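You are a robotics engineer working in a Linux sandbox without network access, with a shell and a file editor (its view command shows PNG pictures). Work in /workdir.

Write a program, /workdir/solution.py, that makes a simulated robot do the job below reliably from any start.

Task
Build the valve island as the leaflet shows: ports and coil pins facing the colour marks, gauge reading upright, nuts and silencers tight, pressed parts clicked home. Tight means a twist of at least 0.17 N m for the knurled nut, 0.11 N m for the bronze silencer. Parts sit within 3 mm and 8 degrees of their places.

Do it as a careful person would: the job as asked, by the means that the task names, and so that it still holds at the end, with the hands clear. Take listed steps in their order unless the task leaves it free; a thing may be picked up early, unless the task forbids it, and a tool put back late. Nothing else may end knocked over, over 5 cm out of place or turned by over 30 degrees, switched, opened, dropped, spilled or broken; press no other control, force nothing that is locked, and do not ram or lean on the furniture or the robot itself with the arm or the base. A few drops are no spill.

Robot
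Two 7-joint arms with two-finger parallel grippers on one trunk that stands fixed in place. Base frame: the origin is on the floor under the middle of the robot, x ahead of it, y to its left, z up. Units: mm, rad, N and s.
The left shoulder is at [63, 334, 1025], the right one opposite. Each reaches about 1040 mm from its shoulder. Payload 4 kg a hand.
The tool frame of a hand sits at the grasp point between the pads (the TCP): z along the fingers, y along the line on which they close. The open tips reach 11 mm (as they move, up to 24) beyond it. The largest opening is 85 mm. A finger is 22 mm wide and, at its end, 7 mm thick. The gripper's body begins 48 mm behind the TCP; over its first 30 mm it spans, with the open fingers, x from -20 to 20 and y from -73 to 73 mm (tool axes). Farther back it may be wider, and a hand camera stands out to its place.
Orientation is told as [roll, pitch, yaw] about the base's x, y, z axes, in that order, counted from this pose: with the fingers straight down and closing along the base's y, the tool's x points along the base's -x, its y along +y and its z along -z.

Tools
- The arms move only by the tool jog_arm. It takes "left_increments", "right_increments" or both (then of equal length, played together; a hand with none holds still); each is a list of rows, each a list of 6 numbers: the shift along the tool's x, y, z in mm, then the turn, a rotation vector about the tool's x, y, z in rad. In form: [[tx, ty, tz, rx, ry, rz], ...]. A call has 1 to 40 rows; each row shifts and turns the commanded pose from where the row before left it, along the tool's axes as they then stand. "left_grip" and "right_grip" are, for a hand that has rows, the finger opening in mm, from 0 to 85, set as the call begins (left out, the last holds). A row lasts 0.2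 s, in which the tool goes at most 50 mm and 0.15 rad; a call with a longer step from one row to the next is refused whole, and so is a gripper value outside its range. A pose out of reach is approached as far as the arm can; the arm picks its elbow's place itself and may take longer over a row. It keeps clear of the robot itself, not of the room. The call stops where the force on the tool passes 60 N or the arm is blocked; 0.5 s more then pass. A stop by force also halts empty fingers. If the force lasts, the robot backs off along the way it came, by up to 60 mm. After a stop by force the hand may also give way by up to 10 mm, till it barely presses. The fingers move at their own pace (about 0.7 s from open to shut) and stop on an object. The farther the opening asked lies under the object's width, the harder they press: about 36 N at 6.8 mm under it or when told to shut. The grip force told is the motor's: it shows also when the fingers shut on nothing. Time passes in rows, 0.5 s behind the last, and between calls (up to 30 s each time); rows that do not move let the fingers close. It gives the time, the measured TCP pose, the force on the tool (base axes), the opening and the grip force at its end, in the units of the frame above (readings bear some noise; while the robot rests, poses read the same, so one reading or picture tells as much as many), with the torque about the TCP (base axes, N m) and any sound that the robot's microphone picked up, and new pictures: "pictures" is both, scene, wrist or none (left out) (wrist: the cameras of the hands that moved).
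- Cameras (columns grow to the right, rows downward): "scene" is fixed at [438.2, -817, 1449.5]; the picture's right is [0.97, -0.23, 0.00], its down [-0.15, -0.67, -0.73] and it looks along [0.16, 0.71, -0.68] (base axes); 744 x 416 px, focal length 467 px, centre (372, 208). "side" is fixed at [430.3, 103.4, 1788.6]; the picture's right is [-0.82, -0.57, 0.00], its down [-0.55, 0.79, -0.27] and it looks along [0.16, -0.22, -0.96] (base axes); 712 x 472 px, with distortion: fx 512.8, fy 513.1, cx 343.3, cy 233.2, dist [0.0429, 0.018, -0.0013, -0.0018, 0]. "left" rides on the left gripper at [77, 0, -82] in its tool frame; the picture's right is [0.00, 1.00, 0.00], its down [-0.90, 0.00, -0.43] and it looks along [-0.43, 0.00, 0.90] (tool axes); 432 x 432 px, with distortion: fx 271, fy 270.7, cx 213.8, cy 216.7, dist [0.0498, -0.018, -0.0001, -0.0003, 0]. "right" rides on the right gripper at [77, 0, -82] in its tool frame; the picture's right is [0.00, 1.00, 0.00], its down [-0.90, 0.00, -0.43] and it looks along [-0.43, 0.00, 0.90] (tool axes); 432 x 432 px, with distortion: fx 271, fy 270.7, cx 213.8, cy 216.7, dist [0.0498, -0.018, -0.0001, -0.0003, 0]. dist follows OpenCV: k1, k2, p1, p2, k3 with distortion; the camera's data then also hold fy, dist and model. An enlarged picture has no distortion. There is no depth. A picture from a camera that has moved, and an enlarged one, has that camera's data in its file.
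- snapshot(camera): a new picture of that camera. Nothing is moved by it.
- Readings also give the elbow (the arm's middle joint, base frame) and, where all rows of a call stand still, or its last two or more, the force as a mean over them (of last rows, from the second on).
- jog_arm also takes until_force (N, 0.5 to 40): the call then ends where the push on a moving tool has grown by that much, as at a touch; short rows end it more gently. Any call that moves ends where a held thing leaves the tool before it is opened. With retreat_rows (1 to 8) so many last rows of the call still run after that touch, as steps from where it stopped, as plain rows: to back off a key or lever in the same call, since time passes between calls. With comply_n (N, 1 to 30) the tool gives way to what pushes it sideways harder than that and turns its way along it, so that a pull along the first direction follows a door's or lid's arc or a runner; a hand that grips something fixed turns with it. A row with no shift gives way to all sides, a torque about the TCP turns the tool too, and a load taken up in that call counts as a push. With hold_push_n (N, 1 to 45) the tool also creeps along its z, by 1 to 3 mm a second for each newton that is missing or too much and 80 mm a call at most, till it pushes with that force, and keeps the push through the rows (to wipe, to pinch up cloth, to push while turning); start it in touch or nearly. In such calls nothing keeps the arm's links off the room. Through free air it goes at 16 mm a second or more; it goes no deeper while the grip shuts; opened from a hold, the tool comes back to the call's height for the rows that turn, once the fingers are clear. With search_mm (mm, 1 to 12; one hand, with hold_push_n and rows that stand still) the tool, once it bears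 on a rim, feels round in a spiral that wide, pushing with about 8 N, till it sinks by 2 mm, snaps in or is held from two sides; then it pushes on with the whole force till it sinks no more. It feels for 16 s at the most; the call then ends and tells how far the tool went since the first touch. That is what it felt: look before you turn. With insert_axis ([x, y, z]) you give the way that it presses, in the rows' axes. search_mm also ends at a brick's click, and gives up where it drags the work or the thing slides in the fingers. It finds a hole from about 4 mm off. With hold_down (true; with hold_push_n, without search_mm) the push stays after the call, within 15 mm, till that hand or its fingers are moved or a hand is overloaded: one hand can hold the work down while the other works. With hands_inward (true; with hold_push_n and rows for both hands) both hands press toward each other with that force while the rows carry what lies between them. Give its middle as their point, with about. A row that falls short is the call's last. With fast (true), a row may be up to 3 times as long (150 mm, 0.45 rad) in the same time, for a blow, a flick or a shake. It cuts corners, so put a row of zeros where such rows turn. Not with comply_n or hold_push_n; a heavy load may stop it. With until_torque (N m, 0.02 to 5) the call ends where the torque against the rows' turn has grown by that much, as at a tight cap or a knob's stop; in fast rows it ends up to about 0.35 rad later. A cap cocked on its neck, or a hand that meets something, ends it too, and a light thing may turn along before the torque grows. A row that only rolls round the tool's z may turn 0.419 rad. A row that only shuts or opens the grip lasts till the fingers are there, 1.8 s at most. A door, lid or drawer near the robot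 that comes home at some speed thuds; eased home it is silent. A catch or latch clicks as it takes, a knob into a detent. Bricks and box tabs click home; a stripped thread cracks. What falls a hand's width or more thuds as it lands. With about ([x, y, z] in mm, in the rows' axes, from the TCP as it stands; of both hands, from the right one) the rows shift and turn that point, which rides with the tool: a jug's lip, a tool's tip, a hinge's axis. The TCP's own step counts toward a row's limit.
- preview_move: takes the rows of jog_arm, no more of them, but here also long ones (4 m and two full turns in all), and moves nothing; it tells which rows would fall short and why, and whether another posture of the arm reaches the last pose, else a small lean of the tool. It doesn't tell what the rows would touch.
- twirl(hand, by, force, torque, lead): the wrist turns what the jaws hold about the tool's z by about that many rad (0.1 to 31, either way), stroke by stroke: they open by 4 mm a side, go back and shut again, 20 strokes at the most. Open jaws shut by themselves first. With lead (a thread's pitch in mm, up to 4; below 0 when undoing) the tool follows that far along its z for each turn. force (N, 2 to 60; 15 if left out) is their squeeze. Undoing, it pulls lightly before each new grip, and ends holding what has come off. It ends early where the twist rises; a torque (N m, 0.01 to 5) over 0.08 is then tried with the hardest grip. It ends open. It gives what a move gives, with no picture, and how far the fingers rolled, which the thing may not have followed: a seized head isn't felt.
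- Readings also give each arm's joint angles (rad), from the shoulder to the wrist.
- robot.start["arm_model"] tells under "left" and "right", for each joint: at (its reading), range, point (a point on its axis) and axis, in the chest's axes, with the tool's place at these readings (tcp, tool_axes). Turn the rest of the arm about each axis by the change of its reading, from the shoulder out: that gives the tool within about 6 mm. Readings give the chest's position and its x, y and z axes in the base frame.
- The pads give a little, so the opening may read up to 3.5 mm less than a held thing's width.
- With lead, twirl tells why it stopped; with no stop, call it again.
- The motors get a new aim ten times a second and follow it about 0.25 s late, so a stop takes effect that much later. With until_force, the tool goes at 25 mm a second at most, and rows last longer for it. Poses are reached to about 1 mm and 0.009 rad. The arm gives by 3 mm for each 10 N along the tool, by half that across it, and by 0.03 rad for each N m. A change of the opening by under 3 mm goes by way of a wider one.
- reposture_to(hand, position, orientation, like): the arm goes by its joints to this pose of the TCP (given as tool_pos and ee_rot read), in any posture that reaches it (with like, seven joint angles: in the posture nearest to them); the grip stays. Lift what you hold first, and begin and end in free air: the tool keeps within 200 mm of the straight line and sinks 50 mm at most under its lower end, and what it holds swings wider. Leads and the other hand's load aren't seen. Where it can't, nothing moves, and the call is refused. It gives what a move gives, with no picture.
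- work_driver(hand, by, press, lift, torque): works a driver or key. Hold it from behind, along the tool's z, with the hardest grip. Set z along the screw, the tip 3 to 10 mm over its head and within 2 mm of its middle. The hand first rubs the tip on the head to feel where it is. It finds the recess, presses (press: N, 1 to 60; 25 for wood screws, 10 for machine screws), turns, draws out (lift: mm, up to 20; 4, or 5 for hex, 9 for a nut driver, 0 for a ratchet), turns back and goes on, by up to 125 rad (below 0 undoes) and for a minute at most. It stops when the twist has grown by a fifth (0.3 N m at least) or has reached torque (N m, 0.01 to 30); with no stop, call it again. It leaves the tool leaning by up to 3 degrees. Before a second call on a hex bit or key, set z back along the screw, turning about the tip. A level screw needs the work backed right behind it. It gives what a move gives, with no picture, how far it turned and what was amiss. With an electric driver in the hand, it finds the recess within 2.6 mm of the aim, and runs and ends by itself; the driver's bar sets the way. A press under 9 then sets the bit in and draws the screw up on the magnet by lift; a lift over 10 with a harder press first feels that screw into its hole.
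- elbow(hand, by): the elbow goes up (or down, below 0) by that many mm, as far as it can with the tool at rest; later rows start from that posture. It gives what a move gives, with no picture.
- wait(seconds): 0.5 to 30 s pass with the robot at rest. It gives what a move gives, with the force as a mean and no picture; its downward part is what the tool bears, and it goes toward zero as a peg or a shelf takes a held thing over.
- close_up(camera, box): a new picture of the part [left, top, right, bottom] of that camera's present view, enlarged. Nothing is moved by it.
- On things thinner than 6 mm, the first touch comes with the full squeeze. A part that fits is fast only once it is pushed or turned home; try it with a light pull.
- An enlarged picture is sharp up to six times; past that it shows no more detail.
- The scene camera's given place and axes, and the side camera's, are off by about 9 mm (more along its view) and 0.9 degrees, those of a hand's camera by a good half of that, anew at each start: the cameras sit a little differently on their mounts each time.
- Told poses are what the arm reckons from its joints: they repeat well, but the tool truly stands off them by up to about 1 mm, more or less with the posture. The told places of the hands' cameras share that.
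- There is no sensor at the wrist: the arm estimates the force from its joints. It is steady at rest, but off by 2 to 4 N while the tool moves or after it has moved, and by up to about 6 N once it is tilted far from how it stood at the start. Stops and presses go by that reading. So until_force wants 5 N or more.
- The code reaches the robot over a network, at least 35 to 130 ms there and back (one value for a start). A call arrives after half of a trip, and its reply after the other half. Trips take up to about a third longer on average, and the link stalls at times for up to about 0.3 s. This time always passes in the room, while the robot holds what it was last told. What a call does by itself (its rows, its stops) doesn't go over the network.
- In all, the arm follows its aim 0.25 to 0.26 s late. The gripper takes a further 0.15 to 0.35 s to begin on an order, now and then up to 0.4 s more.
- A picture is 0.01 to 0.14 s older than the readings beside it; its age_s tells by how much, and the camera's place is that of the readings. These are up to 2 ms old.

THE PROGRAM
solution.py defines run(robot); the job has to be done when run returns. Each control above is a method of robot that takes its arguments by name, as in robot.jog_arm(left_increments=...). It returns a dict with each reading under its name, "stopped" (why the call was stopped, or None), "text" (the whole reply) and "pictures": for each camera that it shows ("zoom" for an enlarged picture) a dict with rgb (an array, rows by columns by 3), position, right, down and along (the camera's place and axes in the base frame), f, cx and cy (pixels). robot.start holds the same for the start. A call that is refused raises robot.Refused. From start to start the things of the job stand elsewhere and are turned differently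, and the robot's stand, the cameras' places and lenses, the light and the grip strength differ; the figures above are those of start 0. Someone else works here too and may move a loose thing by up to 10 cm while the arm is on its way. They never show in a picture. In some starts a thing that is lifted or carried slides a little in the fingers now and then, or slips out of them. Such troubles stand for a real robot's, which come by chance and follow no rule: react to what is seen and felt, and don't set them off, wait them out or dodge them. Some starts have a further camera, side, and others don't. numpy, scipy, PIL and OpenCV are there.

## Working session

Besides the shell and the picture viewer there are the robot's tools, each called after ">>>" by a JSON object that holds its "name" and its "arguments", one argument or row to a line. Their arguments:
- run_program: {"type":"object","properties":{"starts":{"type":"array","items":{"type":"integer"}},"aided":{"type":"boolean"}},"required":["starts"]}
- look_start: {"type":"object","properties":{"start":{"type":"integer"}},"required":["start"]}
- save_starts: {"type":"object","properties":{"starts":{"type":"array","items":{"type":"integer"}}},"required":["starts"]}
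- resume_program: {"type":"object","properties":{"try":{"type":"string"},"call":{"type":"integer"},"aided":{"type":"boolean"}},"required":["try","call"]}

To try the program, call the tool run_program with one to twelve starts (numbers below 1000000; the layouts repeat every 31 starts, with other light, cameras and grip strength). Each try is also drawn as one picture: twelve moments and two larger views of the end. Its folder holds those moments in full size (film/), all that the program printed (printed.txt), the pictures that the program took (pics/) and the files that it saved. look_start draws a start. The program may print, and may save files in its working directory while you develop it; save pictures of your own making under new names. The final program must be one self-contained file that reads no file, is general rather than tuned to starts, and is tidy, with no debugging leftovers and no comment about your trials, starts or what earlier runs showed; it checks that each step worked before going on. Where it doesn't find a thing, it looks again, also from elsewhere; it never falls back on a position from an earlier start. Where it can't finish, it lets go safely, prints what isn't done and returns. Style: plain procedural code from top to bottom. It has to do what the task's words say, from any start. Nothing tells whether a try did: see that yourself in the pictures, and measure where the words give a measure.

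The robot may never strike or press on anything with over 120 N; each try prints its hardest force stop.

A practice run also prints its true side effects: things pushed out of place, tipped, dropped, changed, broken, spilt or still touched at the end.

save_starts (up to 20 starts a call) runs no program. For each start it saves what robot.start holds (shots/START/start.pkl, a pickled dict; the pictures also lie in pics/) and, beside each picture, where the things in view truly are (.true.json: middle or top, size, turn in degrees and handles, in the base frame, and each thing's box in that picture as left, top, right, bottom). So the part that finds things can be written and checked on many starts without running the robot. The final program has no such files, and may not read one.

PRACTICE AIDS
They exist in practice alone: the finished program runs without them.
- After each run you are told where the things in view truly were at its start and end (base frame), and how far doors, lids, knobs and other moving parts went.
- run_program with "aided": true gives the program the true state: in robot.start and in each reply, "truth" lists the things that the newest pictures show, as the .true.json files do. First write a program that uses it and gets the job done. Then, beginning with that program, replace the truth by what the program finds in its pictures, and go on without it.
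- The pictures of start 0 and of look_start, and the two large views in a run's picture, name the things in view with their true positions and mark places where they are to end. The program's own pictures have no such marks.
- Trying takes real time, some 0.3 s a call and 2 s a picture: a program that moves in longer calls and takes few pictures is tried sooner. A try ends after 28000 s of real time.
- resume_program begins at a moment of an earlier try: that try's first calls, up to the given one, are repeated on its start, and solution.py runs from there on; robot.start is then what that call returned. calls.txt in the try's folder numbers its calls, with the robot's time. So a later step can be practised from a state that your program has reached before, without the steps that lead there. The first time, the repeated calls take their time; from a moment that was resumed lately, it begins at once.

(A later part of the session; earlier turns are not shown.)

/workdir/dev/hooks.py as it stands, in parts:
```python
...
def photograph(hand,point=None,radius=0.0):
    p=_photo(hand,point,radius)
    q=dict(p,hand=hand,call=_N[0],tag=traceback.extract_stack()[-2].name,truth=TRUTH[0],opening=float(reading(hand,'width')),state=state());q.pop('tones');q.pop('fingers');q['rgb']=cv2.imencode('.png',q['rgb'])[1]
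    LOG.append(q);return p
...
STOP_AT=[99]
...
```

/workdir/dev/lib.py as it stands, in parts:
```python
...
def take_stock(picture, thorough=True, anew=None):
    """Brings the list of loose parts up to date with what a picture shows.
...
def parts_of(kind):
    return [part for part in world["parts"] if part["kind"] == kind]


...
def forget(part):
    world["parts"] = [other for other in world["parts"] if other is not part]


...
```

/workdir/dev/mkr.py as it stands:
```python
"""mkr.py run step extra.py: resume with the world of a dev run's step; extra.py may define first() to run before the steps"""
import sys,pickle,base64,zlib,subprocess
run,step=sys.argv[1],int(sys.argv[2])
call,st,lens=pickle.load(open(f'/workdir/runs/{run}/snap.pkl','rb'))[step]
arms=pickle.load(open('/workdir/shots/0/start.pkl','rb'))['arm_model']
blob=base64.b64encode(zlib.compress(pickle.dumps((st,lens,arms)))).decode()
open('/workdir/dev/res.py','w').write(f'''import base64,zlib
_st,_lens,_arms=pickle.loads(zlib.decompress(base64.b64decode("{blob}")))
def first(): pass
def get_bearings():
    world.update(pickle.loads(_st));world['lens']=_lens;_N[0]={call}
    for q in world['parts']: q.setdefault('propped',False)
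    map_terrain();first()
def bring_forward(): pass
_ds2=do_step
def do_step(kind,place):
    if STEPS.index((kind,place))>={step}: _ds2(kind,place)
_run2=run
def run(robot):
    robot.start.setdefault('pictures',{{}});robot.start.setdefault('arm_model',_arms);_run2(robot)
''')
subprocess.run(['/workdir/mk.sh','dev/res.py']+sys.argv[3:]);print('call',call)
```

```bash
cd /workdir && cat > dev/x_b.py <<'E'
STOP_AT[0]=2
def first():
    q=parts_of('yellow valve')[0];forget(q);take_stock(photograph('left'))
E
python3 dev/mkr.py 050_start220 1 dev/x_b.py; cat dev/hooks.py; cat src/60_planning.py
```

```text
call 69
import pickle, time, sys, traceback, os
LOG=[];_f=open('log.txt','w');SNAP={}
def log(*a):
    print(*a,file=_f);_f.flush()
np.set_printoptions(suppress=True,precision=2,linewidth=200)
_command=command;_N=[0];TRUTH=[None];_T0=time.time();EV=[]
def command(name,**k):
    t=time.time();_N[0]+=1;r=_command(name,**k)
    if r.get('truth'): TRUTH[0]=r['truth']
    h=k.get('hand') or ('left' if 'left_increments' in k else 'right')
    ex=[l[:160] for l in r['text'].split('\n') if not l.startswith(('left_','right_','chest','clock')) and 'joints allow' not in l]
    op={a.replace('_increments',''):(len(b) if 'incr' in a else np.round(b,1).tolist()) for a,b in k.items() if a not in('camera','box','hand')}
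    fr=[f.name for f in traceback.extract_stack()[-7:-1] if f.name not in ('jog','run','<module>','do_step','main','photograph','g')][-3:]
    if 'left_tool_pos' in r:
        log(f'  #{_N[0]}','/'.join(fr),op,'t',r['clock'],r[h+'_tool_pos'],hl(tool_pose(h)),'F',r[h+'_contact_force'],'M',r[h+'_moment'][2],'w',r[h+'_width'],r[h+'_finger_force'],'q',np.round(r[h+'_joint angles'],1),'el',round(r[h+'_elbow'][2]),'STOP' if r['stopped'] else '',ex or '')
        if r['stopped'] and 'until_force' not in k and 'search_mm' not in k: EV.append(f"#{_N[0]} {r['stopped'][:50]}")
    else: log(f'  #{_N[0]}','/'.join(fr),name,f'pic{len(LOG)}' if name=='close_up' else ex[:2])
    return r
def hl(T): h=heading_of(T);return f"{h:.0f}/{np.degrees(np.arcsin((turn('z',-h)@T)[0,2])):.0f}"
def note(*a):
    if a[0]=='leg':
        l,p=a[2:];a=('LEG',a[1],l['hand'],f"c{l['cost']:.1f} w{l['grasp']['width']:.0f} o{l['opening']:.0f}/{l['release']:.0f} {hl(l['from'])}>{hl(l['to'])}",'' if l['last'] else 'STAGE',p['pose'][:3,3],f"tilt{tilt_of(p['pose']):.0f} score{p['score']:.2f}")
        NL[0]+=1
    log('>>',*[round(float(x),2) if isinstance(x,float) else x for x in a])
NL=[0]
_photo=photograph
def state(): return pickle.dumps({k:v for k,v in world.items() if k not in('robot','lens','reading','terrain','fixed heights')})
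def photograph(hand,point=None,radius=0.0):
    p=_photo(hand,point,radius)
    q=dict(p,hand=hand,call=_N[0],tag=traceback.extract_stack()[-2].name,truth=TRUTH[0],opening=float(reading(hand,'width')),state=state());q.pop('tones');q.pop('fingers');q['rgb']=cv2.imencode('.png',q['rgb'])[1]
    LOG.append(q);return p
def dump():
    pickle.dump(LOG,open('log.pkl','wb'));pickle.dump(SNAP,open('snap.pkl','wb'))
    open('world.pkl','wb').write(state())
_do_step=do_step
def do_step(kind,place):
    i=STEPS.index((kind,place));SNAP[i]=(_N[0],state(),{h:{k:(np.zeros((432,1)) if k=='rgb' else world['lens'][h][k]) for k in('rgb','f','cx','cy')} for h in HANDS})
    log(f'== STEP {i} {kind} call {_N[0]} t {world["reading"]["clock"]} real {time.time()-_T0:.0f} parts {len(world["parts"])}')
    if i==STOP_AT[0]: raise RuntimeError('dev stop')
    n=NL[0];_do_step(kind,place)
    if NL[0]-n>1: EV.append(f'{i}{kind}x{NL[0]-n}')
STOP_AT=[99]
def _traced(f):
    def g(*a):
        try: return f(*a)
        except RuntimeError: raise
        except Exception: traceback.print_exc(file=sys.stdout);raise
    return g
get_bearings,bring_forward,do_step,inspect,press_back=map(_traced,(get_bearings,bring_forward,do_step,inspect,press_back))
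_run=run
def run(robot):
    try: _run(robot)
    finally: dump();print(f't {world["reading"]["clock"]:.0f} real {time.time()-_T0:.0f} cpu {time.process_time():.0f}',EV)
# ---------------------------------------------------------------- room to move

MAP_CORNER = np.array([250.0, -800.0])
MAP_SIZE = (850, 1500)                      # cells of 1 mm
MARGINS = (1, 2, 4, 7, 11, 16)
CARRYING_HEIGHT = 45.0                      # clears small parts even if they have been moved


def draw_heights(heights, solids):
    """Raises a map of heights to the tops of the solids."""
    for body in solids:
        low = np.clip(np.floor(body["corners"][:, :2].min(0) - MAP_CORNER), 0, MAP_SIZE).astype(int)
        high = np.clip(np.ceil(body["corners"][:, :2].max(0) - MAP_CORNER) + 1, 0, MAP_SIZE).astype(int)
        cells = np.dstack(np.mgrid[low[0]:high[0], low[1]:high[1]]) + MAP_CORNER
        upward = body["normals"][:, 2] + 1e-6
        levels = (body["offsets"] - cells @ body["normals"][:, :2].T) / upward
        top, bottom = levels[..., upward > 0].min(2), levels[..., upward < 0].max(2)
        patch = heights[low[0]:high[0], low[1]:high[1]]
        patch[:] = np.maximum(patch, np.where(top > bottom, top, 0))
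    return heights


def map_terrain(without=None, parts=None):
    """Maps how high things stand on the bench, once for each margin round them."""
    if "fixed heights" not in world:
        fixed = fixtures() + placed(SCREW_TABS + [WALL], world["bench"]) + placed([LEAFLET_FOOT], world["leaflet"])
        world["fixed heights"] = draw_heights(np.full(MAP_SIZE, BENCH_HEIGHT, np.float32), fixed)
    parts = [part for part in world["parts"] if part is not without] if parts is None else parts
    heights = draw_heights(world["fixed heights"].copy(), [body for part in parts for body in solids_of(part)])
    layers = []
    for before, margin in zip((0,) + MARGINS, MARGINS):
        heights = cv2.dilate(heights, disc(margin - before))
        layers.append(heights + 1 + 0.4 * margin)
    world["terrain"] = np.array(layers)


def skin(solids, spacing):
    """Points all over bodies that have four corners below and four above."""
    points = []
    for body in solids:
        cube = body["corners"][[0, 1, 3, 2, 4, 5, 7, 6]].reshape(2, 2, 2, 3)
        for axis in range(3):
            first, last = np.moveaxis(cube, axis, 0)
            count = int(np.ceil(norm(last - first, axis=-1).max() / spacing)) + 1
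            cube = np.linspace(first, last, count, axis=axis)
        outer = np.pad(np.zeros(np.subtract(cube.shape[:3], 2), bool), 1, constant_values=True)
        points.append(cube[outer])
    return np.vstack(points)


@lru_cache(maxsize=None)
def hand_cloud(opening):
    """Points on the hand in the tool's frame, each with the least margin that it has to keep."""
    fingers = finger_solids(opening)
    half = len(fingers) // 2
    groups = [skin(fingers[:2] + fingers[half:half + 2], 6), skin(fingers[2:half] + fingers[half + 2:], 10),
              np.vstack([skin(HAND_BOXES, 18), HAND_RINGS])]
    return np.vstack(groups), np.repeat([0, 1, 3], [len(group) for group in groups])


def depth_in_terrain(poses, points, layers):
    """How deep the deepest of the points lies in the terrain, for each pose."""
    spots = points @ poses[:, :3, :3].transpose(0, 2, 1) + poses[:, None, :3, 3]
    cells = np.clip(spots[..., :2] - MAP_CORNER + 0.5, 0, np.subtract(MAP_SIZE, 1)).astype(int)
    return (world["terrain"][layers, cells[..., 0], cells[..., 1]] - spots[..., 2]).max(1)


def crowding(poses, opening):
    """A cost for how little room the hand has at each pose; infinite where it has none."""
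    points, layers = hand_cloud(opening)
    costs = np.full(len(poses), np.inf)
    left = np.flatnonzero(depth_in_terrain(poses, points[::9], layers[::9]) < 0)
    for extra, cost in enumerate((5.0, 1.5, 0.0)):
        left = left[depth_in_terrain(poses[left], points, layers + extra) < 0]
        costs[left] = cost
    return costs


def has_room(pose, opening):
    """Whether the hand would keep clear at a pose, but for what the margins can make up for."""
    return depth_in_terrain(pose[None], *hand_cloud(round(opening)))[0] < 4


def strain(hand, poses, rise=70.0):
    """A cost for how awkward each pose is to reach and to rise from; infinite where out of reach."""
    stretch = np.maximum(*(norm(wrist(poses) + [0, 0, z] - shoulder(hand), axis=-1) for z in (0, rise)))
    turned = abs(wrist_turn(hand, poses))
    crossed = np.maximum(-SIDE[hand] * wrist(poses)[..., 1], 0)
    costs = (np.maximum(stretch - 620, 0) / 60) ** 2 + (turned / 110) ** 4 + (crossed / 120) ** 2
    return np.where((stretch > 300) & (stretch < 712) & (turned < 160) & (crossed < 200), costs, np.inf)


def low_way(path, heights, load):
    """The path raised no more than to the heights that it needs, so that what slips has no long fall."""
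    under = path[:, 2, 3] - (path[:, 2, :3] @ load.T + path[:, 2, 3:]).min(1)
    heights = np.maximum(heights, BENCH_HEIGHT + CARRYING_HEIGHT + under)
    heights[[0, -1]] = np.maximum(heights[[0, -1]], path[[0, -1], 2, 3])
    steps = np.arange(len(path))
    heights = np.max(heights - 10 * np.maximum(abs(steps - steps[:, None]) - 2, 0), 1)
    heights = np.minimum(np.maximum.accumulate(heights), np.maximum.accumulate(heights[::-1])[::-1])
    return [shift(z=heights[step] - path[step, 2, 3]) @ path[step] for step in (*steps[:-1:2], -1)]


def route(hand, start, end, opening, load=None):
    """Poses that lead the hand, and the points of its load, from start to end: straight, or round by the front."""
    points = hand_cloud(round(opening))[0]
    points = points if load is None else np.vstack([points, load])
    front = world["bench"][0, 3] - (40 if load is None else 100)
    options = []
    for stops in ([start, end], [start, *(shift(min(front - pose[0, 3], 0)) @ pose for pose in (start, end)), end]):
        path = np.array(path_through(hand, stops, 10.0, 0.06))
        ends = np.minimum(*(norm(path[:, :2, 3] - pose[:2, 3], axis=1)
                            + 60 * norm(path[:, :3, :3] - pose[:3, :3], axis=(1, 2)) for pose in (start, end)))
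        layers = np.clip(ends // 8, 0, 4).astype(int)[:, None]
        heights = path[:, 2, 3] + depth_in_terrain(path, points, layers) + 15
        if load is None:
            way = [shift(z=max(heights.max() - pose[2, 3], 0)) @ pose for pose in stops]
            cost = max(heights.max(), min(start[2, 3], end[2, 3]))
        else:
            way = low_way(path, heights, load)
            heights = np.array(way)[:, 2, 3]
            cost = np.sum(heights - heights.min())
        options.append((cost + 40 * len(stops), way + [end]))
    return min(options, key=lambda option: option[0])[1]


def in_reach(hand, poses):
    """Asks the robot whether the tool can go through the poses."""
    for mm in (60.0, 120.0, 250.0, 500.0):
        rows = rows_through(hand, poses, mm, mm / 300)
        if len(rows) <= 40:
            break
    try:
        return "every row is in reach" in command("preview_move", **{hand + "_increments": rows})["text"]
    except world["robot"].Refused:
        return False


# ---------------------------------------------------------------- grasps

def grasps_at(floor, tip_z, headings, width, cost, leans=range(-50, 61, 10), top=np.inf):
    """Ways to hold a part over a spot of the floor that it rests on, each with a cost.

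    'floor' and the tool's poses are in the part's frame. 'tip_z' is the fingertips' height over that floor;
    the pads have to get well under the 'top' of a flat part.
    """
    grasps = []
    for heading in headings:
        axes = floor @ turn("z", heading)
        for lean in leans:
            best = float(np.clip(lean / 5, -5, 5))
            z = max(tip_z, 2.8 + 11 * abs(np.sin(np.radians(lean))))
            for ahead in sorted({best, -1.5 * np.sign(lean), 8.0 * np.sign(lean + 1)}):
                if z - ahead * np.tan(np.radians(lean)) < top - 4:
                    grasps.append({"tool": axes @ aimed([ahead, 0, z], 0, lean) @ shift(z=-fingertip(width)),
                                   "axes": axes, "width": width, "firm": cost < 4,
                                   "cost": cost + ((lean - 15) / 28) ** 2 + abs(ahead - best) / 4})
    return grasps


def beside(z, radius, side=180):
    """The floor under a part that lies on its side, with the heading 'side' of its own frame pointing up."""
    return turn("z", side) @ shift(z=z) @ turn("y", 90) @ shift(z=-radius)


def overhead(z):
    """The floor under a part that stands on its head."""
    return shift(z=z) @ turn("x", 180)


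def symmetries(kind, pose):
    """The turns that leave a part looking as it did."""
    step = 10 if kind in ROUND and not shows_dial(kind, pose) else 180 if kind == "plate" else 360
    return np.array([turn("z", angle) for angle in range(0, 360, step)])


def stances(kind, pose, wanted=True, wider=0.0, aside=0.0, sweep=0):
    """For each hand and wanted grasp of a part at a pose: the least cost, the tool's pose and the opening.

    The fingers open by 'wider' more than usual, their middle is 'aside' of the part's, and the hand
    keeps room to turn by 'sweep' degrees.
    """
    grasps = GRASPS[kind]
    tools = pose @ symmetries(kind, pose)[None] @ np.array([grasp["tool"] for grasp in grasps])[:, None]
    tools = tools @ shift(y=aside)
    widths = np.array([grasp["width"] for grasp in grasps])
    strains = np.array([strain(hand, tools) for hand in HANDS])
    usable = np.isfinite(strains).any(0) & (tools[..., 2, 2] < -0.45) & (abs(tools[..., 2, 1]) < 0.6)
    usable &= np.reshape(wanted, (-1, 1))
    room, openings = np.full(usable.shape, np.inf), np.zeros(usable.shape)
    for width in np.unique(widths):
        chosen = usable & (widths == width)[:, None]
        if chosen.any():
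            chosen[chosen] = np.isfinite(crowding(tools[chosen], width + 2))
            choices = np.minimum(width + wider + np.array(list(GAPS)), 85)
            costs = np.full((len(choices), chosen.sum()), np.inf)
            for row, opening, cost in zip(costs, choices, GAPS.values()):
                tight = costs.min(0) > cost
                deeper = shift(z=fingertip(width) - fingertip(opening))
                row[tight] = cost + crowding(tools[chosen][tight] @ deeper, opening)
            room[chosen], openings[chosen] = costs.min(0), choices[costs.argmin(0)]
    costs = np.max([np.roll(strains + room, step, 2) for step in range(sweep // 10 + 1)], 0)
    return best_turns(pose, costs, tools, openings)


def best_turns(pose, costs, tools, openings):
    rows, best = np.arange(len(tools)), costs.argmin(2)
    return {"pose": pose, "cost": costs.min(2), "tool": tools[rows, best], "opening": openings[rows, best],
            "turns": (costs, tools, openings)}


def all_round(stance):
    """The stances on a round part, apart for each stretch of the way round it."""
    costs, tools, openings = stance["turns"]
    return [{**stance, **best_turns(stance["pose"], costs[:, :, i:i + 2], tools[:, i:i + 2], openings[:, i:i + 2])}
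            for i in range(0, costs.shape[2], 2)]


def swung(part, degrees):
    """A part's pose once it is turned where it lies."""
    middle = centre_of(part)
    return shift(*middle) @ turn("z", degrees) @ shift(*-middle) @ part["pose"]


def rough_stances(part, skew, aside):
    """Stances that are askew or off the middle, from which the closing fingers square the part up.

    They do so only across a part's narrow side, and not on a disc that stands on its rim.
    """
    on_rim = part["kind"] in ("nut", "gauge") and abs(part["pose"][2, 2]) < 0.5
    wanted = [10 * bool(aside) < grasp["width"] < 42 and not (on_rim and skew) for grasp in GRASPS[part["kind"]]]
    source = stances(part["kind"], swung(part, skew), wanted, 0.55 * abs(skew) + 2 * abs(aside), aside)
    return {**source, "cost": source["cost"] + abs(skew) / 4 + abs(aside) / 4, "rough": True}


def is_top_heavy(part):
    return part["kind"] in STEM_LENGTH and tilt_of(part["pose"]) < 70


def leg_costs(kind, first, second):
    return first["cost"] + second["cost"] + second["beyond"] + [grasp["cost"] for grasp in GRASPS[kind]]


def free_spots():
    """The roomiest places in front of the manifold: to the left, in the middle and to the right."""
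    taken = world["terrain"][0] > BENCH_HEIGHT + 3
    x, y = np.mgrid[:MAP_SIZE[0], :MAP_SIZE[1]] + MAP_CORNER[:, None, None]
    taken |= x < world["bench"][0, 3] - 240
    room = np.minimum(cv2.distanceTransform(np.uint8(~taken), cv2.DIST_L2, 3), 75)
    spots = []
    for middle in (220, 0, -220):
        cell = np.argmax(room - 0.12 * np.hypot(x - 520, 0.7 * (y - middle)) - 1000 * (room < 48))
        spots.append((x.flat[cell], y.flat[cell]))
    return spots


def possible(stops):
    """Which grasps either hand can take at one of the stops."""
    return np.isfinite([stop["cost"] for stop in stops]).any((0, 1))


def add_stopovers(kind, upright, sources, targets):
    """Adds places on the bench from where a part can be taken anew, each with the cost of what follows."""
    rests = [rest for rest in attitudes(kind, upright, 30 if upright else 60) if upright or abs(rest[2, 2]) < 0.1]
    if kind == "gauge" and upright:
        rests = [turn("z", heading) for heading in range(0, 360, 60)]
    # A nut that is laid on its side is let go just above the bench, since the pads stand out past it.
    level = BENCH_HEIGHT + 4.5 * (kind == "nut" and not upright)
    wanted = possible(sources + targets)
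    for spot in free_spots():
        for rest in rests:
            pose = settled(kind, shift(*spot) @ rest @ shift(*-middle_of(kind)), level)
            stop = stances(kind, pose, wanted)
            stop["beyond"] = REGRASP_COST + min(leg_costs(kind, stop, target).min() for target in targets)
            targets.append(stop)


def best_legs(kind, sources, targets, direct):
    """The cheapest ways from a source to a target, each with the course that the tool takes."""
    costs = np.array([[leg_costs(kind, source, target) for target in targets] for source in sources])
    last = np.array([target["beyond"] == 0 for target in targets])
    costs[np.outer([not direct or "rough" in source for source in sources], last)] = np.inf
    order = np.argsort(costs, axis=None)[:min(np.isfinite(costs).sum(), 200)]
    legs = []
    for s, t, h, g in zip(*np.unravel_index(order, costs.shape)):
        start, end, pose = sources[s]["tool"][h, g], targets[t]["tool"][h, g], targets[t]["pose"]
        started = pose @ turn("z", -FIRST_TURN * (last[t] and kind in THREADS)) @ inv(pose) @ end
        legs.append({"cost": costs[s, t, h, g], "hand": HANDS[h], "grasp": GRASPS[kind][g], "last": last[t],
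                     "from": start, "opening": sources[s]["opening"][h, g],
                     "to": end, "release": targets[t]["opening"][h, g], "end": pose,
                     "course": [shift(z=70) @ start, start, shift(z=70) @ start, shift(z=60) @ end, end, started]})
    return legs


def plan_legs(part, goal, thorough=True, direct=True):
    """Ways to carry a part to its goal, or else to where it can be taken anew; the best first."""
    kind = part["kind"]
    direct = direct and (kind != "gauge" or shows_dial(kind, part["pose"]))
    map_terrain(part)
    sources = [stances(kind, part["pose"])]
    firm = [grasp["firm"] for grasp in GRASPS[kind]]
    targets = [{**stances(kind, goal, firm, sweep=FIRST_TURN * (kind in THREADS)), "beyond": 0.0}]
    if tilt_of(part["pose"]) > 20:
        sources, targets = all_round(sources[0]) if tilt_of(part["pose"]) > 160 else sources, all_round(targets[0])
    legs = best_legs(kind, sources, targets, direct)
    if not thorough or (legs and legs[0]["cost"] < REGRASP_COST + 2):
        return legs
    if min(source["cost"].min() for source in sources) > 5:
        sources += [rough_stances(part, skew, 0) for skew in (-30, -15, 15, 30)]
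    if min(source["cost"].min() for source in sources) > 12 and not is_top_heavy(part):
        sources += [rough_stances(part, skew, aside) for skew in (-36, -22, 0, 22, 36) for aside in (-10, 0, 10)]
    for upright in (True, False):
        if possible(sources).any() and (upright or not legs):
            add_stopovers(kind, upright, sources, targets)
            legs = best_legs(kind, sources, targets, direct)
    return legs


def pushers(height):
    """Poses of the shut hand about to push along x at the origin, on a part of that height; and their costs."""
    tools, costs = [], []
    for lean in (0, 15, 30, 42, 54):
        for toward in range(0, 360 if lean else 1, 15):
            for square in range(0, 360, 45):
                tool = turn("z", toward) @ turn("y", lean) @ turn("z", square - toward) @ FINGERS_DOWN
                points = apply(tool, hand_cloud(0)[0])
                floor = points[:, 2].min() - 4
                low = points[points[:, 2] < floor + height]
                front = low[low[:, 0] > low[:, 0].max() - 2]
                tools.append(shift(-front[:, 0].max(), -front[:, 1].mean(), -floor) @ tool)
                costs.append(lean / 30 + (front[:, 2].min() - floor) / 10 - np.ptp(front[:, 1]) / 10)
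    return np.array(tools), np.array(costs)


def best_starts(starts, costs):
    """The best of some poses of the shut hand, with their costs for either hand."""
    costs = np.array([strain(hand, starts, 40) for hand in HANDS]) + costs
    reached = np.isfinite(costs).any(0)
    costs[:, reached] += crowding(starts[reached], 0)
    best = np.argsort(costs.min(0))[:150]
    return starts[best], costs[:, best]


def push_starts(part, frame, tools, costs):
    """Poses from which to push a part along a frame's x."""
    x, y, _ = apply(inv(frame) @ part["pose"], cloud_of(part["kind"])).T
    asides = np.array([0, -7, 7, -14, 14])
    starts = np.vstack([frame @ shift(x[abs(y - aside) < 12].min(initial=0) - 5, aside) @ tools for aside in asides])
    swing = 2 * np.ptp(x) / np.ptp(y) + abs(asides[:, None]) / 5        # how much the part tends to swing aside
    return best_starts(starts, np.ravel(costs + swing))


def drag_starts(part):
    """Poses from which to set the fingertips on a part's top, to drag it."""
    body = next(body for body in solids_of(part) if body["colour"])["corners"]
    top = np.r_[body.mean(0)[:2], body[:, 2].max() + 5]
    choices = np.array([(heading, lean) for heading in range(0, 360, 10) for lean in range(-54, 55, 6)])
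    starts = [aimed(top, heading, lean) @ shift(11 * np.sign(lean), 0, -fingertip(0)) for heading, lean in choices]
    return best_starts(np.array(starts), abs(choices[:, 1] - 20) / 30 - 3)


def near_edge(points):
    """Whether any of the points is close to the bench's front or ends."""
    x, y, _ = apply(inv(world["bench"]), points).T
    low, high = BENCH["corners"].min(0) + 25, BENCH["corners"].max(0) - 25
    return x.min() < low[0] or y.min() < low[1] or y.max() > high[1]


def awkwardness(part, push):
    """How hard a part will be to grip after a push that may also turn it."""
    costs = [stances(part["kind"], push @ swung(part, angle))["cost"].min() for angle in range(-40, 41, 20)]
    return np.minimum(costs, 35).mean()


def plan_nudges(part):
    """Ways to push or drag a part that can't be gripped to where it can, with shut fingers; the best first."""
    points = apply(part["pose"], cloud_of(part["kind"]))
    points = points[points[:, 2] > part["level"] + 7]
    tools, costs = pushers(points[:, 2].max() - part["level"])
    frames = [shift(*centre_of(part)[:2], part["level"]) @ turn("z", heading) for heading in range(0, 360, 15)]
    map_terrain()
    drags, drag_costs = drag_starts(part)
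    options = []
    for frame in frames:
        rolls = part["kind"] in ROUND and abs(inv(frame) @ part["pose"])[[0, 2], 2].max() < 0.9
        pushes, push_costs = push_starts(part, frame, tools, costs)
        barred = np.inf if rolls or is_top_heavy(part) or part["propped"] else 0
        options.append((frame[:3, 0], np.vstack([drags, pushes]), np.hstack([drag_costs + barred, push_costs])))
    map_terrain(part)
    points = points[depth_in_terrain(np.array([shift(*point) for point in points]), np.zeros((1, 3)), 1) < 0]
    plans = []
    for way, starts, costs in options:
        for length in range(5, 281, 5):
            push = shift(*length * way)
            if not len(points) or depth_in_terrain(push[None], points, 0)[0] > 0 or near_edge(apply(push, points)):
                break
            if length % 20:
                continue
            ends = shift(*5 * way) @ push @ starts
            costs[np.isinf(crowding(ends, 0) + [strain(hand, ends, 40) for hand in HANDS])] = np.inf
            if costs.min() + length / 30 + push[0, 3] / 40 >= min([plan["cost"] + 5 for plan in plans], default=np.inf):
                break
            h, index = np.unravel_index(costs.argmin(), costs.shape)
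            left = awkwardness(part, push)
            plans.append({"cost": costs.min() + length / 30 + push[0, 3] / 40 + left, "hand": HANDS[h], "push": push,
                          "course": [shift(z=50) @ starts[index], starts[index], ends[index]],
                          "drags": index < len(drags)})
            if left < 4:
                break
    return sorted(plans, key=lambda plan: plan["cost"])


GAPS = {14.0: 0.0, 9.0: 0.7, 5.0: 2.5}        # how much wider than the part the fingers open, and the cost
REGRASP_COST = 6.0
EITHER_WAY = (0, 180)
CROSSWISE = (90, 270)
ALL_ROUND = range(0, 360, 15)
FEW_LEANS = (-20, 0, 20, 40)
VALVE_GRASPS = (grasps_at(shift(-3), 8, EITHER_WAY, 30, 0)
                + grasps_at(shift(8), 40, ALL_ROUND, 9, 3)
                + grasps_at(shift(8), 50, range(0, 360, 30), 9, 6, FEW_LEANS)
                + grasps_at(shift(-4.6), 10, CROSSWISE, 69, 5)
                + grasps_at(shift(-17) @ beside(14, 15, 90), 8, CROSSWISE, 29, 5, FEW_LEANS)
                + grasps_at(shift(-17) @ beside(14, 15, 270), 8, CROSSWISE, 29, 5, FEW_LEANS)
                + grasps_at(beside(14, 30), 35, EITHER_WAY, 30, 5, FEW_LEANS))
GRASPS = {
    **{colour + " valve": VALVE_GRASPS for colour in VALVE_COLOURS},
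    "plate": (grasps_at(shift(), 3, [0], 30, 0)
              + grasps_at(shift(), 3, [90], 60, 3.5)
              + grasps_at(shift(y=4), 13, [90], 60, 4, (20, 24, 30))
              + grasps_at(beside(8, 15, 90), 12, CROSSWISE, 16, 4, FEW_LEANS)
              + grasps_at(overhead(16), 3, [90], 60, 4)),
    "coil": (grasps_at(shift(-1), 10, EITHER_WAY, 22, 0)
             + grasps_at(shift(-1), 21, EITHER_WAY, 22, 3)
             + grasps_at(shift(-7), 6, CROSSWISE, 38, 6)
             + grasps_at(shift(-2) @ beside(15, 11, 90), 6, CROSSWISE, 30, 4)
             + grasps_at(shift(-2) @ beside(15, 11, 270), 6, CROSSWISE, 30, 4)
             + grasps_at(beside(15, 12), 10, EITHER_WAY, 22, 4, FEW_LEANS)
             + grasps_at(overhead(30), 10, EITHER_WAY, 22, 4)),
    "nut": (grasps_at(shift(), 3, [0], 24, 0)
            + grasps_at(shift(), 8.5, [0], 24, 2.5, range(-25, 31, 5))
            + grasps_at(shift(2), 14, [0], 24, 4, (20, 22, 24, 27, 30))
            + grasps_at(beside(9, 12), 6, EITHER_WAY, 24, 4, FEW_LEANS)
            + grasps_at(beside(7.5, 12), 6, CROSSWISE, 15, 5, FEW_LEANS)
            + grasps_at(overhead(15), 3, [0], 24, 4, top=11)),
    "silencer": (grasps_at(shift(), 21, [0], 20, 0)
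                 + grasps_at(shift(), 35, [0], 19, 4)
                 + grasps_at(beside(29, 10), 6, EITHER_WAY, 20, 3, FEW_LEANS)
                 + grasps_at(beside(21.6, 10), 4, CROSSWISE, 43, 4, [0])),
    "coupling": (grasps_at(shift(), 27, [0], 23, 0)
                 + grasps_at(shift(), 37, [0], 23, 3)
                 + grasps_at(beside(35, 11.5), 7, EITHER_WAY, 23, 3, FEW_LEANS)
                 + grasps_at(beside(26, 11.5), 5, CROSSWISE, 52, 4, [0])),
    "gauge": (grasps_at(shift(), 24, ALL_ROUND, 39.4, 0)
              + grasps_at(beside(31, 19.7), 12, EITHER_WAY, 39.4, 4)
              + grasps_at(overhead(40), 3, [0], 39.4, 4)),
}
```

>>> {"name": "resume_program", "arguments": {
  "try": "050_start220",
  "call": 87
}}

```text
start 220: the program ran to its end; ended at 322 s after 49 calls; force stops 0; side effects: none; picture: runs/053_start220/film.png
truly, at the start (base frame, mm): solenoid coil middle [471.0, -90.0, 755.0], turned -107.0 degrees; solenoid coil middle [547.0, -37.0, 755.0], turned -13.0 degrees; solenoid coil middle [539.0, 236.0, 755.0], turned 115.0 degrees; solenoid coil middle [536.0, -246.0, 755.0], turned -159.0 degrees; red valve middle [637.0, 270.0, 775.0], turned 102.0 degrees; knurled nut middle [620.0, -198.0, 747.0], turned -81.0 degrees; yellow valve middle [791.0, 303.0, 775.0], turned 156.0 degrees; knurled nut middle [566.0, 15.0, 747.0], turned -111.0 degrees; green valve middle [618.0, 450.0, 775.0], turned 120.0 degrees; knurled nut middle [462.0, -200.0, 747.0], turned -62.0 degrees; blue valve middle [494.0, 33.0, 775.0], turned -110.0 degrees; knurled nut middle [574.0, 115.0, 747.0], turned 119.0 degrees; blanking plate middle [534.0, -393.0, 748.0], turned 39.0 degrees; bronze silencer middle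 [554.0, -180.0, 762.0], turned -23.0 degrees; bronze silencer middle [487.0, -282.0, 762.0], turned 150.0 degrees; air coupling middle [545.0, -131.0, 766.0], turned 131.0 degrees
truly, at the end (base frame, mm): solenoid coil middle [471.0, -90.0, 755.0], turned -107.0 degrees; solenoid coil middle [547.0, -37.0, 755.0], turned -13.0 degrees; solenoid coil middle [539.0, 236.0, 755.0], turned 115.0 degrees; solenoid coil middle [536.0, -246.0, 755.0], turned -159.0 degrees; red valve middle [664.0, 182.0, 811.0], turned -90.0 degrees; knurled nut middle [620.0, -198.0, 747.0], turned -81.0 degrees; yellow valve middle [664.0, 128.0, 811.0], turned -91.0 degrees; knurled nut middle [566.0, 15.0, 747.0], turned -111.0 degrees; green valve middle [618.0, 450.0, 775.0], turned 120.0 degrees; knurled nut middle [462.0, -200.0, 747.0], turned -62.0 degrees; blue valve middle [494.0, 33.0, 775.0], turned -110.0 degrees; knurled nut middle [574.0, 115.0, 747.0], turned 119.0 degrees; blanking plate middle [534.0, -393.0, 748.0], turned 39.0 degrees; bronze silencer middle [554.0, -180.0, 762.0], turned -23.0 degrees; bronze silencer middle [487.0, -282.0, 762.0], turned 150.0 degrees; air coupling middle [545.0, -131.0, 766.0], turned 131.0 degrees
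Not done: dev stop; still to be fitted: green valve, blue valve, plate, coil, coil, coil, coil, nut, nut, nut, nut, silencer, silencer, gauge, coupling.
t 322 real 143 cpu 49 ['1yellow valvex2']
```

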